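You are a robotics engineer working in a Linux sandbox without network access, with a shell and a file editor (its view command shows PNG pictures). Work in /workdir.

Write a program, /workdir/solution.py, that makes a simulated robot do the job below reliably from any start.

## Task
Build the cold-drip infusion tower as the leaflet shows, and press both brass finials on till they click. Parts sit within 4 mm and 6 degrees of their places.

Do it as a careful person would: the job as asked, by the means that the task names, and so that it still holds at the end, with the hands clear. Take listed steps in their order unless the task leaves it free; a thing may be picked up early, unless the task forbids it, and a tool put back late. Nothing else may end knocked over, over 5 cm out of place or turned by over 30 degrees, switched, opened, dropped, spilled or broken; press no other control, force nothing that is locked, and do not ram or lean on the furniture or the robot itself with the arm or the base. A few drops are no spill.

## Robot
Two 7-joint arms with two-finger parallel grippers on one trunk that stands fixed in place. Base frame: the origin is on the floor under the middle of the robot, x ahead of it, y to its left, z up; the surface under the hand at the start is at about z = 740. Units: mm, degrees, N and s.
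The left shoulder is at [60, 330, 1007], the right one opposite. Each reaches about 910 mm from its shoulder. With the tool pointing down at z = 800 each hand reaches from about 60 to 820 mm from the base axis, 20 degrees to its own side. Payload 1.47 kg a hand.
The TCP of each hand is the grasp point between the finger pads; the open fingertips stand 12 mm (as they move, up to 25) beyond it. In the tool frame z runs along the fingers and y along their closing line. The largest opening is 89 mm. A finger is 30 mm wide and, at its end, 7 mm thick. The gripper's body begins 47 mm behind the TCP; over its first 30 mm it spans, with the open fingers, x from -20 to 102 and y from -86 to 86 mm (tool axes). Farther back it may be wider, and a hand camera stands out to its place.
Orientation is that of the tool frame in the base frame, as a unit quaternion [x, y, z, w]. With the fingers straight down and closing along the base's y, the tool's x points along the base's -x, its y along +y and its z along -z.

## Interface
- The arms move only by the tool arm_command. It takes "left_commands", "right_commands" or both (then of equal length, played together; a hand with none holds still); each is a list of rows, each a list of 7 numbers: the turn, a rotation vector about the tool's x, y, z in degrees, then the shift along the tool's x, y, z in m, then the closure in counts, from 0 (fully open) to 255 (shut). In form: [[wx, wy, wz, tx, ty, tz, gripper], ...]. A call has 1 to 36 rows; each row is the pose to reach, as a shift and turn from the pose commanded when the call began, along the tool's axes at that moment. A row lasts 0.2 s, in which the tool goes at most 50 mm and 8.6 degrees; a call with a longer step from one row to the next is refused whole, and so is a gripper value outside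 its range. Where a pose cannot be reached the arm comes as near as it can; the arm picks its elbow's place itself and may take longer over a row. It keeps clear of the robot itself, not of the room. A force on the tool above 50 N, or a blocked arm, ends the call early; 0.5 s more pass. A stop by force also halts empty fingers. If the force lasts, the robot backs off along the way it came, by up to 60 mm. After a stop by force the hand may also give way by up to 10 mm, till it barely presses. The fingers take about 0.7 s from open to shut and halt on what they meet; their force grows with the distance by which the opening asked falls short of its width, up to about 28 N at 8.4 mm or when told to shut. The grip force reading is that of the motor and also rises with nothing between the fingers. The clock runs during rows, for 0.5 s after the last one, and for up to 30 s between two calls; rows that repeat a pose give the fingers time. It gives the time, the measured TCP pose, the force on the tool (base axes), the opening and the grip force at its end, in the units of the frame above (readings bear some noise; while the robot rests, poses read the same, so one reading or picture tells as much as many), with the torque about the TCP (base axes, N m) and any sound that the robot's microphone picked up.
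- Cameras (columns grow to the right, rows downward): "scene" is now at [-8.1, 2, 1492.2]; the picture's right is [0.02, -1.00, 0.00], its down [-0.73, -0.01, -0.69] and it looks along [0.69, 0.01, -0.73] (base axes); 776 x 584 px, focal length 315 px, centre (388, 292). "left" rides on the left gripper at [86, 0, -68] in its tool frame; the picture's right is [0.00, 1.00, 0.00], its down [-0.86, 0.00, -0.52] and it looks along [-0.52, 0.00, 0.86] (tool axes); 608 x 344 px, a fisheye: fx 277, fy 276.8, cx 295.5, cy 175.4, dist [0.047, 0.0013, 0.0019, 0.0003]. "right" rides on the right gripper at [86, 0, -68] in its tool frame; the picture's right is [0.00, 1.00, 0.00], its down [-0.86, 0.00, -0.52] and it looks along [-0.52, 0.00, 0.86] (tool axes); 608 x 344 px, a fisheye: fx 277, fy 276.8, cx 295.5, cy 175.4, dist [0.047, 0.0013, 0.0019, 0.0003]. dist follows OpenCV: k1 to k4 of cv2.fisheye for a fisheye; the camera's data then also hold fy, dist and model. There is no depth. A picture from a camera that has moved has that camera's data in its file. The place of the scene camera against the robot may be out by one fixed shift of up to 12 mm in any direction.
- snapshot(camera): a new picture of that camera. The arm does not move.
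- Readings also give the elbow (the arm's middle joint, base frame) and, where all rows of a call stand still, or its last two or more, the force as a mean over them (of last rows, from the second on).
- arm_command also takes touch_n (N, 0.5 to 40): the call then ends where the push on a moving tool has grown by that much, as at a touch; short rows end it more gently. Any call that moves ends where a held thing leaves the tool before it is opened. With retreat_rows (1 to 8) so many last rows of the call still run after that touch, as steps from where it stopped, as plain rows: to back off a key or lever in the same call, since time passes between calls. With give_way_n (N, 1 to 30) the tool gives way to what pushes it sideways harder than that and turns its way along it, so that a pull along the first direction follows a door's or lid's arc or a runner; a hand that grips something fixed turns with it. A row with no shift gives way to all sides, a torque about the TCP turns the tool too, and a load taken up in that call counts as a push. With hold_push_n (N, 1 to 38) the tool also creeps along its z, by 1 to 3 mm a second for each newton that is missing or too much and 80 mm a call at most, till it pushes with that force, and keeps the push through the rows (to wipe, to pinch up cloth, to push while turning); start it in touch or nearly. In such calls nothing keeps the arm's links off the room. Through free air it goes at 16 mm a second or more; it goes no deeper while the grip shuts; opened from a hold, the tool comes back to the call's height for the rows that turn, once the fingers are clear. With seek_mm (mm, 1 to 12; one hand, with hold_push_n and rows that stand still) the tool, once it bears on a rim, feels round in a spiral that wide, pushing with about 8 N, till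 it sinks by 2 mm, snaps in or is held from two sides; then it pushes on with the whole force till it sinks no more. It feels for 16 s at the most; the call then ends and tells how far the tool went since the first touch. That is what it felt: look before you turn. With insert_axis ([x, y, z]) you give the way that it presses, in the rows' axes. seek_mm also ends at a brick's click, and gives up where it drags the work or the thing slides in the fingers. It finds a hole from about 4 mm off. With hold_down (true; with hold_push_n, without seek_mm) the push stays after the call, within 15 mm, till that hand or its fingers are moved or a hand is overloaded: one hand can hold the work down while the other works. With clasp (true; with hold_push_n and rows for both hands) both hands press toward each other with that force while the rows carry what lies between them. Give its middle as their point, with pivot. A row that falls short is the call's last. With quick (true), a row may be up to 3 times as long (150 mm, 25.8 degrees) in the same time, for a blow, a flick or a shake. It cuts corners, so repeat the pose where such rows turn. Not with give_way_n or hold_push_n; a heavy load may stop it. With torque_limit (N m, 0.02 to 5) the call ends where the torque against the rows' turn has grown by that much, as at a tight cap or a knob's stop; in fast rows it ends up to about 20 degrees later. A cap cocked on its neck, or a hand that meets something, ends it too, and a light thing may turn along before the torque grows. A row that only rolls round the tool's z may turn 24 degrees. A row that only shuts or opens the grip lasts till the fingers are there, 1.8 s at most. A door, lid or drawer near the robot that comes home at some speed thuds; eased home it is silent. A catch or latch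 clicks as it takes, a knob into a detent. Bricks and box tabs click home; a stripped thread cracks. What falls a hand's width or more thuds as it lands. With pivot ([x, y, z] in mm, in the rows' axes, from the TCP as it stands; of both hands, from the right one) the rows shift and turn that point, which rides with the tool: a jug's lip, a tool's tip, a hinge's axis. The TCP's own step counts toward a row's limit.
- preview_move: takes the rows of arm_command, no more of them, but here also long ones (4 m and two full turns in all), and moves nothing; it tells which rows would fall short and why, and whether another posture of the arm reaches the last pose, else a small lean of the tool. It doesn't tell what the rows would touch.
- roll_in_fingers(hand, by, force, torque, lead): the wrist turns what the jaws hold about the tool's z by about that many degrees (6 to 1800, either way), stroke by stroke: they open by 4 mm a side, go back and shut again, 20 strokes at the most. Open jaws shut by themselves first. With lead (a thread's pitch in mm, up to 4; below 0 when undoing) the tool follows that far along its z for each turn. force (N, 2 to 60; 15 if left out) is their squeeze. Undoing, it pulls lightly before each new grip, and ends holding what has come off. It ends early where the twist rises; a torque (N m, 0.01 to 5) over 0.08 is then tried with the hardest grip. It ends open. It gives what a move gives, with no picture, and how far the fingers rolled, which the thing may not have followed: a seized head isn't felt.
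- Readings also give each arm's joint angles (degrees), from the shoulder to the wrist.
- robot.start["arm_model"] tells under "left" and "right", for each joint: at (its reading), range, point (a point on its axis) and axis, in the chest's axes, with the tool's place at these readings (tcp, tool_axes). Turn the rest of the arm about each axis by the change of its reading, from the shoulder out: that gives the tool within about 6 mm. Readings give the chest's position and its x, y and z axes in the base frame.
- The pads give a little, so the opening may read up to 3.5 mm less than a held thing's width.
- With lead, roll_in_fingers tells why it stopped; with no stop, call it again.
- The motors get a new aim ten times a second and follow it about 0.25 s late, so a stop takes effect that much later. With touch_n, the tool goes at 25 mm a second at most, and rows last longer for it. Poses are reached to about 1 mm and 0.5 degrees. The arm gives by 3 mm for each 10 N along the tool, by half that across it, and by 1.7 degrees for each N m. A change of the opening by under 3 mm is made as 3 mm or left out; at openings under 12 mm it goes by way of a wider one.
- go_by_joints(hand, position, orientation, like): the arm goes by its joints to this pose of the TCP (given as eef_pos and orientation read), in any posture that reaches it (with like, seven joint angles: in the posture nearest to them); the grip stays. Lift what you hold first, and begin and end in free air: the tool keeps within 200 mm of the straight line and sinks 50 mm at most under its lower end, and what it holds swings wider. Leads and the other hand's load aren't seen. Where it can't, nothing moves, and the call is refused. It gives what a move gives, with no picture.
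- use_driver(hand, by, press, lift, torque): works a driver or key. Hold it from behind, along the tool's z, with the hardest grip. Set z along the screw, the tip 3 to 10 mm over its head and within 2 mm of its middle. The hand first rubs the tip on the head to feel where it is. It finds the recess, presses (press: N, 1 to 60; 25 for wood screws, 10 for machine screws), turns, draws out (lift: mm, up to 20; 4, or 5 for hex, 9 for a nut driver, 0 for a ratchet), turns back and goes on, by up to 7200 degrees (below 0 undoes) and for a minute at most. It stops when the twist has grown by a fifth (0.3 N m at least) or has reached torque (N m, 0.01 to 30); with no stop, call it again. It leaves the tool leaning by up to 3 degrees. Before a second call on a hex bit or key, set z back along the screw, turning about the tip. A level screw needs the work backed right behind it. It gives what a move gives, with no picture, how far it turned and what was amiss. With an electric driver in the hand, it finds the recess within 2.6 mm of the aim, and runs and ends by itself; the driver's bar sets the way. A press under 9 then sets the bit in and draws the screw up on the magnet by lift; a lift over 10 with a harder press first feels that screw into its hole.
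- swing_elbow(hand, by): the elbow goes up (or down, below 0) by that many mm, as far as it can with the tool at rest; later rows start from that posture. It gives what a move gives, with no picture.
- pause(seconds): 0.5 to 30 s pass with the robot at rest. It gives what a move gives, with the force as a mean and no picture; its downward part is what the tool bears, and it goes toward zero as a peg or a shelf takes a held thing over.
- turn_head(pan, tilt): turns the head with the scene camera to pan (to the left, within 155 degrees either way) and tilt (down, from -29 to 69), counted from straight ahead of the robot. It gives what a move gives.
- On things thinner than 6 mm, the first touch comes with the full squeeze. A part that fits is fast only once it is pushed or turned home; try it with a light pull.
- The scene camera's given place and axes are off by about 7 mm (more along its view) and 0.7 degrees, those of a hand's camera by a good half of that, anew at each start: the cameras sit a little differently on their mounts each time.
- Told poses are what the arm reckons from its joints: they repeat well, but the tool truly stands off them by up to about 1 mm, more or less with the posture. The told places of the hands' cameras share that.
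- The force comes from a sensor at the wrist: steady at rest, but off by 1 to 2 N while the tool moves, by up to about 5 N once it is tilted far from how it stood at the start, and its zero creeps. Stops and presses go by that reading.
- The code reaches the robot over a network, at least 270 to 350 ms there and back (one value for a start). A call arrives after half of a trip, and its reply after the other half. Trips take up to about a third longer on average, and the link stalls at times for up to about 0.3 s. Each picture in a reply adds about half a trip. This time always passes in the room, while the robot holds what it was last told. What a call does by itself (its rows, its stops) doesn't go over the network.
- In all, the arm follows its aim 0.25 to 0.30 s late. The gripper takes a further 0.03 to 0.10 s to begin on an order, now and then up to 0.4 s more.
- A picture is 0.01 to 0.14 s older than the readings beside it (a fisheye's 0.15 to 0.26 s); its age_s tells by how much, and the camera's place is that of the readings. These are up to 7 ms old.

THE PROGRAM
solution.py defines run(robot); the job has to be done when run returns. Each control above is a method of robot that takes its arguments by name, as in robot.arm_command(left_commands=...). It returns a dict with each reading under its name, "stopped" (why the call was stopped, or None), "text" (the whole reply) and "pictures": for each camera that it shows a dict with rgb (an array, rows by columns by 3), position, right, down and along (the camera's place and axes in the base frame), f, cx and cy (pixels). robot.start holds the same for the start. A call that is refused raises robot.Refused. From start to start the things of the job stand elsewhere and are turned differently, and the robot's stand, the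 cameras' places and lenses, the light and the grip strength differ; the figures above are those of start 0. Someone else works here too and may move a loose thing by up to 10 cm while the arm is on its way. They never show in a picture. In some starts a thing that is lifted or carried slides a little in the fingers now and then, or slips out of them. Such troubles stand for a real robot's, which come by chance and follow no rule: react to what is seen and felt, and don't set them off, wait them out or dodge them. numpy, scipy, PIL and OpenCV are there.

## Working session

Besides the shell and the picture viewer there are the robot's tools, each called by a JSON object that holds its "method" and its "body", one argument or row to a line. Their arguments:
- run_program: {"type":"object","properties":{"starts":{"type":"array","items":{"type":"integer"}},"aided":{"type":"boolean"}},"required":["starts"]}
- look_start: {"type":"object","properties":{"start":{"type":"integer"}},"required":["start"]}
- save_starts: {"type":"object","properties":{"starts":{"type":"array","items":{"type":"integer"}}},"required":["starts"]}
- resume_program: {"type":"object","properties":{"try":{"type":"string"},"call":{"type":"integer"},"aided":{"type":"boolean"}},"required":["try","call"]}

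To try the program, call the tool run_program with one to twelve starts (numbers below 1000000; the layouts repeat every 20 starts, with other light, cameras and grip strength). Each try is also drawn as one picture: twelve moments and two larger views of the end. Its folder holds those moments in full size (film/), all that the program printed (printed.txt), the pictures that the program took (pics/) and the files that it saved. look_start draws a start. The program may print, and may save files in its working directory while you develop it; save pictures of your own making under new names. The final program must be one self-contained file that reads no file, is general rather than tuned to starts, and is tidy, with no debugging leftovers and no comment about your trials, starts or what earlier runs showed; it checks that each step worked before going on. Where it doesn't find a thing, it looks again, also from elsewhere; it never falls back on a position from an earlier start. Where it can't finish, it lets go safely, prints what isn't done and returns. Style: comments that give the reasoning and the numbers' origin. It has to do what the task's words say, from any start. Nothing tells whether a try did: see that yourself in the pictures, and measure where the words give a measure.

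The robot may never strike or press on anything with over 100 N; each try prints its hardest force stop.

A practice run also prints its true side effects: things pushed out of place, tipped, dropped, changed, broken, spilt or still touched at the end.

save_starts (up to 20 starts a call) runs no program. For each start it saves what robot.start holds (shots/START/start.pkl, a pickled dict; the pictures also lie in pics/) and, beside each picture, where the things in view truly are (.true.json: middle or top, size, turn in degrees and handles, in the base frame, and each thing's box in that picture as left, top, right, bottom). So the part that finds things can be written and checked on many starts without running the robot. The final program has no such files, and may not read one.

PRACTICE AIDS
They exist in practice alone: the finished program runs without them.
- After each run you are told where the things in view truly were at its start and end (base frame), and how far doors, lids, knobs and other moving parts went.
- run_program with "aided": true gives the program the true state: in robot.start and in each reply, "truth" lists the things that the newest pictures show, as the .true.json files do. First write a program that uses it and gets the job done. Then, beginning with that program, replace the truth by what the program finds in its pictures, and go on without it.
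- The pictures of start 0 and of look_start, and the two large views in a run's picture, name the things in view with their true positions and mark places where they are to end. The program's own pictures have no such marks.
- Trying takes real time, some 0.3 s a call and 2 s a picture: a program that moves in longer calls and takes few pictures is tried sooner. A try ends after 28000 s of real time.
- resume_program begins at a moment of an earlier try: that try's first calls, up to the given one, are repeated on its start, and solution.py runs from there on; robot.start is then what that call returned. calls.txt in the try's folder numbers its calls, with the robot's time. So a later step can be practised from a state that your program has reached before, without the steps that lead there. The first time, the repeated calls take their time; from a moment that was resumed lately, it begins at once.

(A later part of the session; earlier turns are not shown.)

```bash
cd /workdir && wc -l src/*.py && ls runs | tail -20
```

```text
   83 src/a_base.py
  177 src/b_arm.py
  217 src/c_shapes.py
  158 src/d_view.py
  255 src/e_find.py
  181 src/f_plan.py
  202 src/g_scene.py
  443 src/h_job.py
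   76 src/z_dev.py
 1792 total
020_start41
020_start42
020_start43
020_start44
020_start45
020_start46
020_start47
020_start48
020_start49
021_start49
022_start50
022_start51
022_start52
022_start53
022_start54
022_start55
022_start56
022_start57
022_start58
022_start59
```

```bash
cd /workdir && cat src/a_base.py src/b_arm.py
```

```text
"""Builds the cold-drip infusion tower.

The hand cameras survey the table and are calibrated on the tower's base. Each
part is then found by its colours, measured by its edges, picked up with a grasp
that suits both ends of its way, measured again in the fingers, set down by feel
and checked. Units: mm, degrees, N. Poses are 4x4 matrices in the base frame.
"""
import copy
import itertools
from collections import namedtuple

import cv2
import numpy as np
from scipy import ndimage
from scipy.sparse.csgraph import dijkstra
from scipy.spatial import cKDTree
from scipy.spatial.transform import Rotation

TABLE = 740.0  # height of the work surface, from the task
X, Y, Z = np.eye(3)
SIDE = {"left": 1, "right": -1}  # sign of y on each hand's own side


class Trouble(Exception):
    """A step went wrong in a way that a new look and a new attempt may mend."""


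# ------------------------------------------------------------------ geometry

def shift(vector):
    pose = np.eye(4)
    pose[:3, 3] = vector
    return pose


def turn(vector):
    """Rotation about the origin by a rotation vector in degrees."""
    pose = np.eye(4)
    pose[:3, :3] = cv2.Rodrigues(np.radians(np.asarray(vector, float)))[0]
    return pose


def apply(pose, points):
    """Points carried by a pose; a stack of poses gives a stack of point sets."""
    return points @ np.swapaxes(pose[..., :3, :3], -1, -2) + pose[..., None, :3, 3]


def inverse(pose):
    return np.linalg.inv(pose)


def norm(vectors):
    return np.linalg.norm(vectors, axis=-1)


def unit(vectors):
    return vectors / np.maximum(norm(vectors), 1e-9)[..., None]


def angle(a, b):
    return np.degrees(np.arccos(np.clip(np.sum(unit(a) * unit(b), axis=-1), -1, 1)))


def difference(a, b):
    """Pose b as seen from pose a: rotation vector in degrees, and shift."""
    step = inverse(a) @ b
    return Rotation.from_matrix(step[..., :3, :3]).as_rotvec(degrees=True), step[..., :3, 3]


def tool_pose(position, yaw, tilt=0.0):
    """Fingers down with the camera towards `yaw`, their tips swung `tilt` to that side."""
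    return shift(position) @ turn(yaw * Z) @ turn(-tilt * Y) @ turn(180 * X)


def thin_out(points, cell):
    """Indices of one point in each cube of the given size."""
    return np.unique(np.round(points / cell), axis=0, return_index=True)[1]


def upright_along(axis):
    """The least rotation that takes the z axis to the given direction."""
    return turn(unit(np.cross(Z, axis) + 1e-8 * X) * angle(Z, axis))


# ------------------------------------------------------------------ the arms

def fingertip(width):
    """How far the fingertips stand beyond the TCP.

    The fingers swing on 55 mm links; this gives the task's 12 mm when they are
    open and about 25 mm when they are nearly shut.
    """
    return np.sqrt(55 ** 2 - (width / 2 - 9) ** 2) - 30


def hand_spheres(width):
    """Spheres (x, y, z, radius) in the tool frame that cover a hand at this opening."""
    tip, half = fingertip(width), width / 2
    # A finger is 30 wide, 7 thick at its end and 13.5 behind that; its links bulge 41 out.
    finger = [(x, half + 3.5, tip - 3.5, 4) for x in (-11.5, -4, 4, 11.5)]
    finger += [(x, half + 7, tip - back, 7) for x in (-9, 0, 9) for back in (14, 25, 36)]
    finger += [(0, half + 14, tip - 48, 14), (0, half + 26, tip - 64, 16), (0, half / 2 + 26, -72, 20)]
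    body = [(0, -22, -72, 25), (0, 0, -72, 25), (0, 22, -72, 25), (0, -12, -108, 39), (0, 12, -108, 39),
            (0, 0, -145, 45), (0, 0, -190, 50), (97, 0, -68, 31), (62, 0, -98, 24)]
    return np.array([(x, s * y, z, r) for x, y, z, r in finger for s in (1, -1)] + body)


class Arm:
    """One arm: its kinematics, from the robot's own model, and its movements."""

    # Joint bounds for planning. The third joint is held so that the elbow leans a little
    # inwards, away from any wall. The others stay clear of their stops, and of the straight
    # elbow and wrist, where rows could only be followed by a swing of the elbow.
    LOW = np.array([-120, -75, 10, 38, -140, 8, -160])
    HIGH = np.array([120, 100, 10, 165, 140, 150, 160])

    def __init__(self, robot, name):
        self.robot, self.name = robot, name
        self.reading = robot.start
        self.closure = 0
        self.load = None  # the part in the fingers,
        self.hold, self.grip = None, None  # how it is held, and its pose in the tool frame
        self.clicks = 0  # how many have been heard during this arm's moves
        self.doubts = []  # postures at which something went wrong, to be shunned in the next attempt
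        model = robot.start["arm_model"][name]
        chest = shift(robot.start["chest position"])
        chest[:3, :3] = np.transpose(robot.start["chest axes"])
        self.zero = np.array(model["at"], float)
        self.pivots = apply(chest, np.array(model["point"], float))
        self.axes = unit(np.array(model["axis"]) @ chest[:3, :3].T)
        tool = shift(model["tcp"])
        tool[:3, :3] = Rotation.from_matrix(np.transpose(model["tool_axes"])).as_matrix()
        self.tool = chest @ tool

    def read(self, what):
        return np.array(self.reading[f"{self.name}_{what}"], float)

    @property
    def pose(self):
        pose = shift(self.read("eef_pos"))
        pose[:3, :3] = Rotation.from_quat(self.read("orientation")).as_matrix()
        return pose

    @property
    def joints(self):
        return self.read("joint angles")

    @property
    def width(self):
        return float(self.read("width"))

    def forward(self, joints):
        """Tool poses, and each joint's pivot and axis, for rows of joint angles."""
        angles = np.radians(np.atleast_2d(joints) - self.zero)
        chain = np.tile(np.eye(4), (len(angles), 1, 1))
        pivots, axes = [], []
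        for pivot, axis, a in zip(self.pivots, self.axes, angles.T):
            pivots.append(chain[:, :3, :3] @ pivot + chain[:, :3, 3])
            axes.append(chain[:, :3, :3] @ axis)
            cross = np.zeros((4, 4))
            cross[:3, :3] = np.cross(np.eye(3), axis)
            cross[:3, 3] = np.cross(pivot, axis)
            chain = chain @ (np.eye(4) + np.sin(a)[:, None, None] * cross
                             + (1 - np.cos(a))[:, None, None] * (cross @ cross))
        return chain @ self.tool, np.stack(pivots, 1), np.stack(axes, 1)

    def solve(self, poses, seeds=None):
        """Joint angles for a stack of tool poses, and which of them are reached."""
        if seeds is None:
            # Arm turned towards the wrist, and the hand rolled to its heading.
            wrist = poses[:, :3, 3] - 200 * poses[:, :3, 2] - self.pivots[0]
            azimuth = np.degrees(np.arctan2(wrist[:, 1], wrist[:, 0]))
            heading = np.degrees(np.arctan2(poses[:, 1, 0] + poses[:, 0, 1], poses[:, 0, 0] - poses[:, 1, 1]))
            sign = np.sign(self.axes[0, 2])
            seeds = np.tile([0.0, 5, 0, 105, 0, 70, 0], (len(poses), 1))
            seeds[:, 0] = sign * azimuth
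            seeds[:, 6] = sign * ((azimuth - heading + 180) % 360 - 180)
        joints = np.clip(np.broadcast_to(seeds, (len(poses), 7)), self.LOW, self.HIGH)
        miss = np.full(len(poses), np.inf)
        for _ in range(40):
            busy = miss > 0.2
            if not busy.any():
                break
            tool, pivots, axes = self.forward(joints[busy])
            spin = Rotation.from_matrix(poses[busy, :3, :3] @ np.swapaxes(tool[:, :3, :3], 1, 2))
            # A turn counts as the shift that it gives at the end of a 200 mm lever.
            error = np.hstack([poses[busy, :3, 3] - tool[:, :3, 3], 200 * spin.as_rotvec()])
            rates = np.concatenate([np.cross(axes, tool[:, None, :3, 3] - pivots), 200 * axes], 2)
            rates[:, 2] = 0
            damped = np.swapaxes(rates, 1, 2) @ rates + 60 * np.eye(6)
            step = np.degrees(rates @ np.linalg.solve(damped, error[..., None]))[..., 0]
            step *= 25 / np.maximum(abs(step).max(1, keepdims=True), 25)
            joints[busy] = np.clip(joints[busy] + step, self.LOW, self.HIGH)
            miss[busy] = norm(error)
        return joints, miss < 1

    def link_spheres(self, joints):
        """Centres and radii of spheres round the wrist, the forearm and the elbow.

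        The joint housings stand out sideways, 115 mm at the elbow.
        """
        tool, pivots, _ = self.forward(joints)
        elbow, wrist = pivots[:, 3], pivots[:, 5]
        centres = [tool[:, :3, 3] - 240 * tool[:, :3, 2]]
        centres += [wrist + (elbow - wrist) * k for k in (0, 0.25, 0.5, 0.75, 1)]
        return np.stack(centres, 1), np.array([65.0, 75, 75, 85, 105, 120])

    def take(self, reply, touch=False):
        """Keeps a call's readings, and returns whether it ended at a touch that was asked for."""
        self.reading = reply
        sounds = reply["text"].partition("heard")[2].partition("\n")[0]
        self.clicks += "snap" in sounds or "click" in sounds
        if self.load and self.width < 3:
            name, self.load.pose, self.load = self.load.shape.name, None, None
            raise Trouble(f"the {name} has slipped out of the fingers")
        if reply["stopped"] and not touch:
            raise Trouble(f"the {self.name} arm was {reply['stopped']}")
        return bool(reply["stopped"])

    def command(self, poses, **options):
        """Sends tool poses as rows."""
        turns, shifts = difference(self.pose, np.array(poses))
        rows = [[*w, *(t / 1000), self.closure] for w, t in zip(turns.tolist(), shifts)]
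        return self.take(self.robot.arm_command(**{f"{self.name}_commands": rows}, **options), "touch_n" in options)

    def line(self, goal, step=12.0, **options):
        """Moves straight to a pose, `step` mm a row, and lets the tool settle there."""
        start = self.pose
        spin, move = difference(start, goal)
        count = int(min(33, np.ceil(max(norm(move) / step, norm(spin) / 5, 1e-6))))
        poses = [start @ shift(move * k) @ turn(spin * k) for k in np.arange(1, count + 1) / count]
        return self.command(poses + [goal], **options)

    def swing(self, joints, pose=None, splits=3):
        """Goes to a posture by the joints, each turning evenly from where it stands."""
        poses = self.forward(np.linspace(self.joints, joints, 20))[0]
        pose, points = poses[-1] if pose is None else pose, poses[:, :3, 3]
        # The robot refuses a move that bows out by 200 mm or dips by 50; its halves do less.
        bow = norm(np.cross(points - points[0], unit(points[-1] - points[0]))).max()
        dip = points[[0, -1], 2].min() - points[:, 2].min()
        halve = splits and (bow > 160 or dip > 35)
        try:
            if not halve:
                self.take(self.robot.go_by_joints(
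                    hand=self.name, position=pose[:3, 3].tolist(), like=joints.tolist(),
                    orientation=Rotation.from_matrix(pose[:3, :3]).as_quat().tolist()))
        except self.robot.Refused as refusal:
            if not splits:
                raise Trouble(f"the {self.name} arm would not move: {refusal}") from None
            halve = True
        if halve:
            self.swing((self.joints + joints) / 2, None, splits - 1)
            self.swing(joints, pose, splits - 1)
        if norm(self.pose[:3, 3] - pose[:3, 3]) > 10:
            raise Trouble(f"the {self.name} arm did not arrive")

    def set_width(self, width):
        """Opens or shuts the fingers; the 255 counts span the 89 mm evenly."""
        self.closure = int(np.clip(round((89 - width) / 89 * 255), 0, 255))
        self.command([self.pose] * 3)
```

```bash
cd /workdir && cat src/c_shapes.py src/d_view.py
```

```text
# ------------------------------------------------------------------ the parts' shapes
# Each shape is a few simple pieces round the z axis, with z = 0 at its foot. A piece
# tells what lies inside it, which edges it shows to an eye, and points on its skin.

def ring(radius, z, spacing):
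    """Points on a circle round the z axis, and their tangents."""
    a = np.linspace(0, 2 * np.pi, max(8, int(2 * np.pi * radius / spacing)), endpoint=False)
    return (np.column_stack([radius * np.cos(a), radius * np.sin(a), np.full(len(a), z)]),
            np.column_stack([-np.sin(a), np.cos(a), 0 * a]))


class Round:
    """A cylinder, cone or tube from height z0 to z1."""

    def __init__(self, material, z0, z1, r0, r1=None, bore=0.0, rims=(0, 1)):
        self.material, self.bore, self.rims = material, bore, rims
        self.z, self.r = (z0, z1), (r0, r0 if r1 is None else r1)

    def depth(self, points):
        radius, z = np.hypot(points[..., 0], points[..., 1]), points[..., 2]
        depth = np.minimum(np.interp(z, self.z, self.r) - radius, np.minimum(z - self.z[0], self.z[1] - z))
        return np.minimum(depth, radius - self.bore) if self.bore else depth

    def edges(self, eye, spacing):
        edges = [ring(r, self.z[end], spacing) for end in self.rims for r in (self.r[end], self.bore) if r]
        slope = (self.r[1] - self.r[0]) / (self.z[1] - self.z[0])
        # The two lines along which the sight grazes the side.
        graze = (self.r[0] + slope * (eye[2] - self.z[0])) / max(np.hypot(eye[0], eye[1]), 1e-6)
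        if abs(graze) < 1:
            z = np.arange(self.z[0] + spacing / 2, self.z[1], spacing)
            for a in np.arctan2(eye[1], eye[0]) + np.arccos(graze) * np.array([1, -1]):
                out = np.array([np.cos(a), np.sin(a), 0])
                edges.append((np.outer(np.interp(z, self.z, self.r), out) + np.outer(z, Z),
                              np.tile(unit(slope * out + Z), (len(z), 1))))
        return edges

    def skin(self):
        heights = np.linspace(*self.z, int((self.z[1] - self.z[0]) / 4) + 2)
        rings = [(np.interp(z, self.z, self.r), z) for z in heights]
        if self.material != "glass":
            rings += [(r, z) for z, top in zip(self.z, self.r) for r in np.arange(top - 3, self.bore, -4)]
        return np.vstack([ring(r, z, 4)[0] for r, z in rings])


class Ball:
    def __init__(self, material, z, radius):
        self.material, self.centre, self.radius = material, z * Z, radius

    def depth(self, points):
        return self.radius - norm(points - self.centre)

    def edges(self, eye, spacing):
        sight = eye - self.centre
        ahead = self.radius ** 2 / norm(sight)
        points, tangents = ring(np.sqrt(max(self.radius ** 2 - ahead ** 2, 1)), ahead, spacing)
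        facing = upright_along(sight)[:3, :3]
        return [(points @ facing.T + self.centre, tangents @ facing.T)]

    def skin(self):
        return np.vstack([ring(self.radius * np.sin(a), self.radius * np.cos(a), 4)[0]
                          for a in np.linspace(0.2, np.pi - 0.2, 9)]) + self.centre


class Plate:
    """A flat piece; `inside` gives how far points (x, y) lie within its outline."""

    def __init__(self, material, thickness, inside, rims=(0, 1)):
        self.material, self.thickness, self.inside, self.rims = material, thickness, inside, rims
        grid = np.mgrid[-110.1:110:0.5, -70.1:70:0.5].reshape(2, -1).T
        near = grid[abs(inside(grid)) < 0.25]
        inward = np.column_stack([inside(near + d) - inside(near - d) for d in np.eye(2) / 100])
        self.outline = np.pad(near - unit(inward) * inside(near)[:, None], ((0, 0), (0, 1)))
        self.tangents = np.cross(Z, np.pad(unit(inward), ((0, 0), (0, 1))))

    def depth(self, points):
        return np.minimum(self.inside(points[..., :2]), np.minimum(points[..., 2], self.thickness - points[..., 2]))

    def edges(self, eye, spacing):
        some = thin_out(self.outline, spacing)
        return [(self.outline[some] + end * self.thickness * Z, self.tangents[some]) for end in self.rims]

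    def skin(self):
        face = np.mgrid[-110:110:4.0, -70:70:4.0, 0:1].reshape(3, -1).T
        face = face[self.inside(face[:, :2]) > 0]
        rim = self.outline[thin_out(self.outline, 4)]
        return np.vstack([face, face + self.thickness * Z] + [rim + z * Z for z in np.linspace(0, self.thickness, 4)])


POST_PITCH = 64.0  # from the tower's middle to each post


def slab(xy, length, width, corner):
    beyond = abs(xy) - [length / 2 - corner, width / 2 - corner]
    return corner - norm(np.maximum(beyond, 0)) - np.minimum(beyond.max(-1), 0)


def holes(xy, middle, post):
    return np.minimum(norm(xy) - middle, norm(abs(xy) - [POST_PITCH, 0]) - post)


class Shape:
    """`racked` is the foot's height in its holder; `tilts` are the ways it can lie on the table."""

    def __init__(self, name, pieces, tilts=(0,), racked=None):
        self.name, self.pieces, self.tilts, self.racked = name, pieces, tilts, racked
        skins = [piece.skin() for piece in pieces]
        self.skin = np.vstack(skins)
        self.materials = np.concatenate([[p.material] * len(s) for p, s in zip(pieces, skins)])
        self.height = self.skin[:, 2].max()
        self.centre = self.height / 2 * Z
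        self.size = norm(self.skin - self.centre).max()
        self.flat = isinstance(pieces[0], Plate)
        self.glassy = "glass" in self.materials
        box = np.mgrid[tuple(slice(low, high, 3.5) for low, high in zip(self.skin.min(0), self.skin.max(0)))]
        self.core = box.reshape(3, -1).T[self.depth(box.reshape(3, -1).T) > 1]

    def resting_poses(self, astray=False):
        """Each way it can rest, with its centre over the origin.

        A part that has gone astray leans on something, or lies on the base or a holder.
        """
        poses = [] if self.racked is None or astray else [shift((TABLE + self.racked) * Z)]
        ways = [(tilt, 28 * astray) for tilt in self.tilts]
        if astray:
            ways += [(tilt, 0) for tilt in ((10, 20, 35) if self.flat else range(15, 180, 15))]
        for tilt, floor in ways:
            pose = turn(tilt * Y) @ shift(-self.centre)
            pose = shift((TABLE + floor - apply(pose, self.skin)[:, 2].min()) * Z) @ pose
            # Headings lie so close that no end of it is more than about 8 mm out.
            span = 360 if tilt % 180 else 180 if self.flat else 1
            poses += [turn(yaw * Z) @ pose for yaw in range(0, span, 10 if self.size > 60 else 20)]
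        return poses

    def depth(self, points):
        return np.max([piece.depth(points) for piece in self.pieces], axis=0)

    def hides(self, points):
        """Which points lie inside an opaque piece."""
        inside = np.zeros(points.shape[:-1], bool)
        near = norm(points - self.centre) < self.size
        for piece in self.pieces:
            if piece.material != "glass":
                inside[near] |= piece.depth(points[near]) > 0.15
        return inside


def post_head(shoulder, top):
    """A post's upper end: the collar that carries a shelf, and the chamfered pin."""
    return [Round("dark", shoulder - 16, shoulder - 12, 9.2, 10.9, rims=()),
            Round("dark", shoulder - 12, shoulder, 10.8, rims=(1,)),
            Round("brass", shoulder, top - 1.5, 6), Round("brass", top - 1.5, top, 6, 4.7, rims=(1,))]


# The sizes were measured on the parts. Rims that show no clear edge are left out.
BASE = Shape("base", [
    Plate("red", 26, lambda xy: np.minimum(slab(xy, 190, 120, 12), holes(xy, 29.3, 6.3)), rims=(1,))])
SHELF = Shape("ring shelf", [
    Plate("red", 12, lambda xy: np.minimum(np.maximum(slab(xy, 159, 31, 15.5), 38 - norm(xy)), holes(xy, 27, 6.5)))])
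LONG_POST = Shape("long post", [
    Round("brass", 0, 16, 6, rims=()), Round("dark", 16, 28, 10.8, rims=(0,)), Round("dark", 28, 32, 10.6, 9, rims=()),
    Round("dark", 32, 122, 9, rims=()), *post_head(138, 165)], tilts=(90,), racked=10)
SHORT_POST = Shape("short post", [
    Round("brass", 0, 18, 10.9), Round("dark", 18, 21, 10.8, 9, rims=()), Round("dark", 21, 56, 9, rims=()),
    *post_head(72, 95)], tilts=(0, 90), racked=14)
SOCKET = Shape("finial's socket", [
    Round("brass", 0, 0.5, 10.7, bore=6.5, rims=(0,)), Round("brass", 0.5, 13.5, 10.7, rims=(1,))])
BALL = Shape("finial's ball", [Ball("brass", 21.8, 11.45)])
FINIAL = Shape("finial", SOCKET.pieces + BALL.pieces, tilts=(0, 89))
FLASK = Shape("catch flask", [
    Round("glass", 0, 1, 27, 28.2, rims=(1,)), Round("glass", 1, 37, 28.2, rims=()),
    Round("glass", 37, 54, 28.2, 18.8, rims=()), Round("glass", 54, 62, 18.8, rims=()),
    Round("glass", 62, 65.7, 19, 20.7, rims=(1,))], tilts=(0, 90, 180))
CHAMBER = Shape("infusion chamber", [
    Round("glass", 0, 14, 3.5, 6, rims=()), Round("glass", 14, 96, 25.9, rims=(1,)),
    Round("brass", 72, 77, 30.5, bore=26)], tilts=(85, 98, 180), racked=20)
RESERVOIR = Shape("drip reservoir", [
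    Round("brass", 0, 25.5, 5.4, rims=(1,)), Round("glass", 25.5, 89.5, 25.8, rims=(1,)),
    Round("brass", 47.3, 52.6, 30.3, bore=25.8)], tilts=(0, 77, 98, 180))
FILTER = Shape("steel filter", [
    Round("steel", 0, 5, 22), Round("steel", 5, 73, 2.1, rims=()), Round("black", 73, 84.5, 6.8),
    Round("black", 84.5, 86, 6.8, 5.3, rims=())], tilts=(0, 100))
LID = Shape("wooden lid", [
    Round("red", 0, 7, 21.5), Round("red", 7, 12, 27.3), Round("dark", 12, 25.5, 7, 9.3, rims=()),
    Round("dark", 25.5, 27.3, 9.3, 8.4, rims=(1,))], tilts=(0, 140, 180))


class Thing:
    """A part and where it is believed to be; the pose is None while it is lost."""

    def __init__(self, shape, pose=None, astray=False):
        self.shape, self.pose, self.astray = shape, pose, astray

    @property
    def centre(self):
        return apply(self.pose, self.shape.centre)[0]

    @property
    def top(self):
        return apply(self.pose, self.shape.height * Z)[0]

    @property
    def skin(self):
        return apply(self.pose, self.shape.skin)

    def depth(self, points):
        return self.shape.depth(apply(inverse(self.pose), points))

    def overlaps(self, other):
        """Whether the two would have to share some room."""
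        return (norm(self.centre - other.centre) < self.shape.size + other.shape.size
                and any((a.depth(apply(b.pose, b.shape.core)) > 0).mean() > 0.04 for a, b in ((self, other), (other, self))))

    @property
    def lean(self):
        return angle(self.pose[:3, 2], Z)


# ------------------------------------------------------------------ pictures

class Camera:
    """What is learnt about one hand camera: how it truly sits, and its colour cast."""

    def __init__(self):
        self.correction = np.eye(4)
        self.cast = np.zeros(2)


class View:
    """One picture of a hand camera, with the hand's pose and opening at the time."""

    def __init__(self, picture, camera, tool, width):
        self.picture, self.camera, self.tool = picture, camera, tool
        self.told = shift(picture["position"])
        self.told[:3, :3] = Rotation.from_matrix(
            np.column_stack([picture["right"], picture["down"], picture["along"]])).as_matrix()
        self.rgb = cv2.GaussianBlur(picture["rgb"].astype(np.float32), (0, 0), 0.7)
        # Blind are the black corners outside the lens's circle, and the hand's own fingers.
        rows, columns = np.indices(self.rgb.shape[:2])
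        self.clear = (np.hypot(columns - picture["cx"], rows - picture["cy"]) < 1.14 * picture["f"]).astype(np.uint8)
        tip, half = fingertip(width), width / 2
        for side in (1, -1):
            for box in ([(-15, 15), (0, 7.5), (0, 44)], [(-15, 15), (0, 14), (7, 44)],
                        [(-15, 15), (2, 25), (36, 75)], [(-15, 15), (10, 43), (50, 85)]):
                corners = np.array([(x, side * (half + y), tip - z) for x, y, z in itertools.product(*box)])
                outline = cv2.convexHull(self.project(apply(tool, corners)).round().astype(np.int32))
                cv2.fillConvexPoly(self.clear, outline, 0)
        self.clear = cv2.erode(self.clear, np.ones((7, 7)), borderValue=0)

    @property
    def pose(self):
        return self.told @ self.camera.correction

    @property
    def eye(self):
        return self.pose[:3, 3]

    def project(self, points):
        """Pixel of each point, by OpenCV's fisheye model."""
        pose, lens = self.pose, self.picture
        x, y, z = np.moveaxis((points - pose[:3, 3]) @ pose[:3, :3], -1, 0)
        out = np.hypot(x, y) + 1e-9
        off = np.minimum(np.arctan2(out, z), 1.5)
        scale = off * np.polyval([*lens["dist"][::-1], 1], off * off) / out
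        return np.stack([lens["cx"] + lens["f"] * x * scale, lens["cy"] + lens["fy"] * y * scale], -1)

    @staticmethod
    def sample(image, pixels):
        """An image's values at pixels given as an array (rows, columns, 2); 0 outside."""
        return cv2.remap(image, pixels.astype(np.float32), None, cv2.INTER_LINEAR)

    def sees(self, points, things):
        """Which points are in the picture and hidden by none of these things."""
        seen = self.sample(self.clear, self.project(points)[None])[0] > 0
        for thing in things:
            start = apply(inverse(thing.pose), points)
            way = unit(apply(inverse(thing.pose), self.eye) - start)
            # Only the stretch of each line of sight that passes the thing is tried.
            along = np.sum((thing.shape.centre - start) * way, axis=1)
            size = thing.shape.size
            near = seen & (along > -size) & (norm(start + along[:, None] * way - thing.shape.centre) < size)
            steps = np.maximum(along[near, None] - size, 1) + np.arange(0, 2 * size, 2.5)
            seen[near] = ~thing.shape.hides(start[near, None] + steps[..., None] * way[near, None]).any(1)
        return seen

    def model_edges(self, thing, others):
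        """The thing's edges that this picture should show, in the thing's own frame."""
        eye = apply(inverse(thing.pose), self.eye)[0]
        spacing = 3 * norm(eye - thing.shape.centre) / self.picture["f"]  # three pixels
        edges = [edge for piece in thing.shape.pieces for edge in piece.edges(eye, spacing)]
        points, tangents = map(np.vstack, zip(*edges))
        seen = self.sees(apply(thing.pose, points), [thing, *others])
        return points[seen], tangents[seen]

    def find_edges(self, points, tangents, reach):
        """Looks across each model edge for the picture's edge, within about `reach` pixels.

        Returns the normals, the offsets along them, and weights from 0 to 1.
        """
        pixels = self.project(points)
        along = unit(self.project(points + tangents) - pixels)
        normals = along[:, ::-1] * [1, -1]
        steps = np.arange(-np.ceil(2.5 * reach + 1.5), 2.5 * reach + 2.5, 0.5)
        across = pixels[:, None] + steps[:, None] * normals[:, None]
        before, on, after = (self.sample(self.rgb, across + k * along[:, None]) for k in (-1, 0, 1))
        colour = (before + on + after) / 3
        # Contrast counts against the brightness there, so that shade makes no difference.
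        level = colour.mean((1, 2))[:, None] + 25
        change = norm(colour[:, 2:] - colour[:, :-2]) / level
        lengthwise = norm(after - before)[:, 2:-2] / 2 / level
        left, middle, right = change[:, :-2], change[:, 1:-1], change[:, 2:]
        offsets = steps[2:-2] + 0.25 * (right - left) / np.maximum(2 * middle - left - right, 1e-6)
        strength = np.clip((middle - 1.5 * lengthwise - 0.02) / 0.08, 0, 1) * (middle >= left) * (middle > right)
        weights = strength * np.exp(-0.5 * (offsets / reach) ** 2)
        best = np.arange(len(points)), weights.argmax(1)
        return normals, offsets[best] * (weights[best] > 0), weights[best]

    def agreement(self, thing):
        """The share of a thing's edges that the picture shows within a few pixels."""
        points, tangents = self.model_edges(thing, [])
        if not len(points):
            return 0.0
        return self.find_edges(apply(thing.pose, points), tangents @ thing.pose[:3, :3].T, 4)[2].mean()

    def rates(self, points, normals, frame):
        """Pixels that edges move along their normals as the points turn and shift in a frame."""
        pixels = self.project(points)
        push = np.column_stack([np.sum((self.project(points + axis / 10) - pixels) * normals, 1) * 10
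                                for axis in frame[:3, :3].T])
        return np.hstack([np.cross(apply(inverse(frame), points), push) * np.pi / 180, push])


def twist(values):
    """The pose for three turns (degrees) and three shifts."""
    return shift(values[3:]) @ turn(values[:3])


def fit(thing, views, spread, others=(), frame=None, reach=5.0, calibrate=False):
    """Moves a thing till its edges lie on those in the pictures; returns the share that do.

    `spread` is how far it may be off to begin with: three turns and three shifts in
    `frame`, by default level axes at its centre. With `calibrate` the views' camera is
    corrected as well; the task puts its error at some 4 mm and 0.4 degrees.
    """
    frame = shift(thing.centre) if frame is None else frame
    local = inverse(frame) @ thing.pose
    camera = views[0].camera
    firmness = 1 / np.maximum([*spread, *([0.4] * 3 + [4] * 3 if calibrate else [])], 1e-3) ** 2
    values = np.zeros(len(firmness))
    if calibrate:
        values[6:] = np.concatenate(difference(np.eye(4), camera.correction))
    schedule = [*np.geomspace(reach, 1, 7), 1, 1]
    for count, width in enumerate(schedule):
        if count % 3 == 0:
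            edges = [view.model_edges(thing, others) for view in views]
        normal, pull, found = np.diag(firmness), -firmness * values, []
        for view, (points, tangents) in zip(views, edges):
            if not len(points):
                continue
            points = apply(thing.pose, points)
            normals, offsets, weights = view.find_edges(points, tangents @ thing.pose[:3, :3].T, width)
            rates = view.rates(points, normals, shift(frame[:3, :3] @ values[3:6]) @ frame)
            if calibrate:
                rates = np.hstack([rates, -view.rates(points, normals, view.pose)])
            normal += rates.T * weights @ rates
            pull += rates.T * weights @ offsets
            found.append(weights)
        if not found:
            return 0.0
        values += np.linalg.solve(normal, pull)
        thing.pose = frame @ twist(values[:6]) @ local
        if calibrate:
            camera.correction = twist(values[6:])
    return np.concatenate(found).mean()
```

```bash
cd /workdir && cat src/e_find.py
```

```text
# ------------------------------------------------------------------ finding things

# Which of the maps in `material_maps` shows each material.
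CHANNEL = {"red": 0, "brass": 1, "dark": 2, "black": 2, "glass": 3, "steel": 3}
CELL = 4.0  # mm between the places tried
LAYER = 6.0  # mm between the heights sampled
# Where parts can be: all that the two hands reach in front of the robot.
AREA = np.array([[200.0, -640], [940, 600]])


def ramp(values, low, high):
    return np.clip((values - low) / (high - low), 0, 1)


def tints(rgb):
    """Logarithms of red over green and green over blue, which shade hardly changes."""
    return -np.diff(np.log(rgb + 6), axis=-1)


def learn_cast(views):
    """The table is grey and fills most of the work area, so its median tint is the cast."""
    grid = np.mgrid[420:740:10, -350:350:10, TABLE:TABLE + 1].reshape(3, -1).T
    colours = [view.sample(view.rgb, view.project(grid)[None])[0][view.sees(grid, [])] for view in views]
    views[0].camera.cast = np.median(tints(np.vstack(colours)), axis=0)


def material_maps(view):
    """How much each pixel looks like red wood, brass, something dark, and glass or steel."""
    warm, yellow = np.moveaxis(tints(view.rgb) - view.camera.cast, -1, 0)
    grey = 1 - ramp(np.hypot(warm, yellow), 0.08, 0.2)
    light = np.log(view.rgb.mean(2) + 6)
    light -= np.median(light[(grey > 0.5) & (view.clear > 0)])
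    dark = ramp(-light, 0.45, 1.1)
    # Glass and steel are as grey as the table, but for their fine lines.
    lines = abs(cv2.GaussianBlur(light, (0, 0), 0.8) - cv2.GaussianBlur(light, (0, 0), 2.5))
    # Paper has such lines too, but is warmer; near coloured things the lines are theirs.
    plain = cv2.erode(grey * (1 - dark), np.ones((7, 7))) * ramp(-cv2.GaussianBlur(warm, (0, 0), 3), -0.035, -0.01)
    marks = cv2.GaussianBlur(ramp(lines, 0.008, 0.03) * plain, (0, 0), 1.5)
    return np.dstack([ramp(warm - 0.75 * yellow, 0.02, 0.1), ramp(yellow - warm, 0.03, 0.38), dark, marks]).astype(np.float32)


class Volume:
    """The materials that several pictures show, averaged at each point over an area."""

    def __init__(self, views, area=AREA):
        self.views, self.layers = views, {}
        self.maps = [material_maps(view) for view in views]
        self.grid = np.moveaxis(np.mgrid[area[0, 0]:area[1, 0]:CELL, area[0, 1]:area[1, 1]:CELL, 0:1], 0, -1)[:, :, 0]

    def layer(self, z):
        if z not in self.layers:
            points, total, count = self.grid + z * Z, 0, 0.02
            for view, maps in zip(self.views, self.maps):
                pixels = view.project(points)
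                # Nearer pictures show more, and count for more.
                weight = view.sample(view.clear, pixels) * (400 / norm(points - view.eye)) ** 2
                total, count = total + view.sample(maps, pixels) * weight[..., None], count + weight
            self.layers[z] = (total / count[..., None]).astype(np.float32)
        return self.layers[z]

    def match(self, shape, pose):
        """For each place: how much more of its materials lies within the shape than round it."""
        reach = CELL * np.ceil(shape.size / CELL + 5)
        cells = np.moveaxis(np.mgrid[-reach:reach + 1:CELL, -reach:reach + 1:CELL, 0:1], 0, -1)[:, :, 0]
        heights = np.arange(TABLE + LAYER / 2, apply(pose, shape.skin)[:, 2].max(), LAYER)
        local = apply(inverse(pose), cells + heights[:, None, None, None] * Z)
        scores = []
        pieces = [piece for piece in shape.pieces if piece.material != "glass"] or shape.pieces
        for channel in {CHANNEL[piece.material] for piece in pieces}:
            depth = np.max([p.depth(local) for p in pieces if CHANNEL[p.material] == channel], axis=0)
            # Lines spread beyond the body that draws them.
            within = ramp(depth + (7 if channel == CHANNEL["glass"] else 0), -2, 1)
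            if shape.racked and pose[2, 2] > 0.99 and pose[2, 3] == TABLE + shape.racked:
                within[heights < TABLE + 36] = 0  # hidden in its holder
            near, far = (ndimage.maximum_filter(within, (1, size, size)) for size in (3, 7))
            kernels = within / within.sum() - (far - near) / (far - near).sum()
            scores.append(sum(cv2.filter2D(self.layer(z)[..., channel], -1, kernel, borderType=cv2.BORDER_CONSTANT)
                              for z, kernel in zip(heights, kernels) if kernel.any()))
        return np.prod(np.maximum(scores, 0), axis=0) ** (1 / len(scores))

    def clearness(self, thing):
        """1, or less where the thing's glass should be but the pictures show wood or black."""
        glass = thing.skin[thing.shape.materials == "glass"]
        if not len(glass):
            return 1.0
        murk = [view.sample(maps, view.project(glass)[None])[0][view.sees(glass, [])][:, [0, 2]].max(1)
                for view, maps in zip(self.views, self.maps)]
        return (1 - np.concatenate([*murk, [0]]).mean()) ** 2

    def candidates(self, shape, others, count, astray):
        """The best matches clear of other things, as (score, thing); some share a place."""
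        peaks = []
        for pose in shape.resting_poses(astray):
            score = self.match(shape, pose)
            tops = np.argwhere((score == ndimage.maximum_filter(score, 7)) & (score > 0.05))
            tops = sorted(map(tuple, tops), key=lambda cell: -score[cell])[:count]
            peaks += [(score[cell], Thing(shape, shift(self.grid[cell]) @ pose, astray)) for cell in tops]
        chosen = []
        # Most things stand as they were laid out, so upright matches are tried first.
        for score, thing in sorted(peaks, key=lambda peak: -peak[0] * (1.5 if peak[1].lean < 20 else 1)):
            repeats = any(norm(thing.centre - other.centre) < 30 and angle(thing.pose[:3, 2], other.pose[:3, 2]) < 19
                          for _, other in chosen)
            if not repeats and not any(map(thing.overlaps, others)):
                chosen.append((score, thing))
                if len(chosen) == count:
                    break
        return chosen


def resting_spread(thing):
    """How a thing at rest may be off from a rough pose: turns about x, y, z and shifts."""
    if thing.astray:
        return [8, 8, 10, 8, 8, 6]
    if thing.shape.flat:
        return [0, 0, 8, 8, 8, 0]
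    return [0.3, 0.3, 0, 8, 8, 0] if thing.lean < 20 else [1, 1, 15, 8, 8, 0.3]


def search(shape, volume, others, count=16, astray=False):
    """Things of this shape that the pictures may show, as (belief, thing), best first."""
    found = []
    for colour, thing in volume.candidates(shape, others, count, astray):
        views = [view for view in volume.views if view.sees(thing.skin[::20], []).mean() > 0.5]
        views = sorted(views, key=lambda view: norm(view.eye - thing.centre))[:6]
        if views:
            # The ends of a long flat part may be far out, since colour tells its heading poorly.
            for reach in (10, 4) if shape.flat else (4,):
                edges = fit(thing, views, resting_spread(thing), others, reach=reach)
            thing.note = (colour, edges)  # dev
            likelihood = 0.65 if astray else 1 if thing.lean < 20 else 0.8
            found.append((np.sqrt(colour) * edges * volume.clearness(thing) * likelihood, thing))
    return sorted(found, key=lambda pair: -pair[0])


def plain(thing):
    """The share of its edges that a part shows at the least from close by; glass shows fewer."""
    return 0.33 if thing.shape.glassy else 0.45


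def locate(part, view, others):
    """Measures a loose part from close by, and looks round for it if it is not there.

    Returns the share of its edges that were found.
    """
    def measured(thing):
        return fit(thing, [view], resting_spread(thing), others, reach=6), thing

    share, best = measured(Thing(part.shape, part.pose, part.astray))
    volume = Volume([view], part.centre[:2] + [[-150], [150]])  # things get moved by up to 100 mm
    for astray in (False, True):
        # Where the part shows plainly, only a better pose at that same place can replace it.
        rivals = [measured(thing) for _, thing in search(part.shape, volume, others, 8, astray)
                  if share < plain(part) or thing.overlaps(best)]
        share, best = max([(share, best), *((value - 0.08, thing) for value, thing in rivals)], key=lambda pair: pair[0])
        if share > plain(part) + 0.1:
            break
    share, best = measured(best)
    part.pose, part.astray = best.pose, best.astray
    return share


def find_slide(part, view, pads, swings=range(-24, 25, 6)):
    """Measures a held part, which can slide along the pads and swing between them.

    `pads` is the tool's frame, moved to where the part was gripped.
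    """
    spread = np.array([0.3, 2, 1 if part.shape.flat else 0.3, 1.2, 0.3, 1.2])
    slid = [Thing(part.shape, pads @ twist([0, swing, 0, x, 0, z]) @ inverse(pads) @ part.pose)
            for swing in swings for x in (-6, 0, 6) for z in range(-8, 21, 4)]
    share = fit(part, [view], spread, frame=pads, reach=5)
    for rival in sorted(slid, key=lambda thing: -view.agreement(thing))[:4]:
        # A slide is believed only if it explains the picture clearly better.
        value = fit(rival, [view], 2 * spread, frame=pads, reach=5) - 0.08
        if value > share:
            share, part.pose = value, rival.pose
    return share


def find_swing(finial, view, pads):
    """Measures a held finial: first its ball, then how the socket behind has swung about that."""
    ball = Thing(BALL, finial.pose)
    find_slide(ball, view, pads, swings=[0])
    pivot = shift(apply(ball.pose, BALL.pieces[0].centre)[0] - pads[:3, 3]) @ pads
    start = shift(pivot[:3, 3] - apply(finial.pose, BALL.pieces[0].centre)[0]) @ finial.pose
    # Grown a little, the ball hides those edges that its own outline could be taken for.
    screen = Thing(Shape("screen", [Ball("brass", 0, BALL.pieces[0].radius + 0.7)]), pivot)

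    def edges_found(socket):
        points, tangents = view.model_edges(socket, [screen])
        return view.find_edges(apply(socket.pose, points), tangents @ socket.pose[:3, :3].T, 1)[2].sum() if len(points) else 0

    swings = np.arange(-40, 41, 2)
    sockets = [Thing(SOCKET, pivot @ turn(swing * Y) @ inverse(pivot) @ start) for swing in swings]
    # It has mostly not swung at all, so a swing has to show more edges to be believed.
    found = np.array([edges_found(socket) for socket in sockets]) - np.minimum(abs(swings), 8) / 2
    finial.pose = sockets[found.argmax()].pose
    print("   swing", swings[found.argmax()], found.max().round(), found[20].round())  # dev
    return found.max() / 40  # about so many edge points show where the socket is in plain sight


def stereo(a, b):
    """Points on whatever stands on the table, from two pictures taken side by side."""
    across = unit(b.eye - a.eye)
    ahead = unit(a.pose[:3, 2] - across * (a.pose[:3, 2] @ across))
    # Both are redrawn so that a point shows in the same row: columns are angles along the baseline.
    step, disparities = 1 / a.picture["f"], 112
    pitch, sweep = np.mgrid[-1.1:1.1:step, -1.12 - disparities * step:1.12:step]
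    rays = (np.sin(sweep)[..., None] * across + np.cos(sweep)[..., None]
            * (np.cos(pitch)[..., None] * ahead + np.sin(pitch)[..., None] * np.cross(ahead, across)))
    images, clear = [], []
    for view in (a, b):
        pixels = view.project(view.eye + rays)
        images.append(view.sample(np.log(view.rgb + 20), pixels))
        clear.append(view.sample(view.clear, pixels) > 0)
    matcher = cv2.StereoSGBM_create(0, disparities, 5, 600, 2400, 1, 63, 20, 40, 1)
    disparity = matcher.compute(*(np.clip((image - 3) * 97, 0, 255).astype(np.uint8) for image in images)) / 16
    # Only sharp edges across the baseline are trusted: bare surfaces and shadows mislead.
    sharp = [norm(cv2.Sobel(image, cv2.CV_32F, 1, 0, scale=1 / 8)) > 0.07 for image in images]
    rows, columns = np.nonzero(clear[0] & sharp[0] & (disparity > 15))
    shifts = disparity[rows, columns]
    good = (clear[1] & sharp[1])[rows, (columns - shifts).round().astype(int)]
    ranges = norm(b.eye - a.eye) * np.cos(sweep[rows, columns] - shifts * step) / np.sin(shifts * step)
    points = (a.eye + rays[rows, columns] * ranges[:, None])[good]
    return points[(points[:, 2] > TABLE + 14) & (points[:, 2] < TABLE + 290) & (points[:, 0] > AREA[0, 0] + 40)]


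def find_clutter(pairs, views, things):
    """Points that fill all else on the table, from its top down: holders, leaflets, bottles."""
    points = np.vstack([stereo(a, b) for a, b in pairs])
    points = points[thin_out(points, 3)]
    # The parts have shapes of their own, and must not leave a ghost when they are taken.
    points = points[np.all([thing.depth(points) < -14 for thing in things], axis=0)]
    # A mismatch hangs in the air: from other sides, bare table shows in its place.
    seen, busy = 0, 0
    for view in views:
        contrast = cv2.morphologyEx(np.log(view.rgb + 20), cv2.MORPH_GRADIENT, np.ones((5, 5))).max(2)
        visible = view.sees(points, [])
        seen, busy = seen + visible, busy + visible * (view.sample(contrast, view.project(points)[None])[0] > 0.15)
    points = points[(busy >= 0.85 * seen) & (seen > 2)]
    points = points[cKDTree(points).query_ball_point(points, 15, return_length=True) >= 6]
    columns = np.vstack([points - drop * Z for drop in range(0, 290, 8)])
    columns = columns[columns[:, 2] > TABLE]
    return columns[thin_out(columns, 8)]


def find_wall(views):
    """The y at which the grey table meets the wall on its left; far off if it doesn't."""
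    strip = np.moveaxis(np.mgrid[480:800:10, 380:900:2, TABLE:TABLE + 1], 0, -1)[:, :, 0]
    colour = [np.where(view.sample(view.clear, view.project(strip)) > 0,
                       np.sum(tints(view.sample(view.rgb, view.project(strip))) - view.camera.cast, -1), np.nan)
              for view in views]
    colour = np.ma.median(np.ma.masked_invalid(np.vstack(colour)), axis=0).filled(1)
    return strip[0, np.flatnonzero(ndimage.median_filter(colour, 15) < 0.1).max(initial=0), 1]
```

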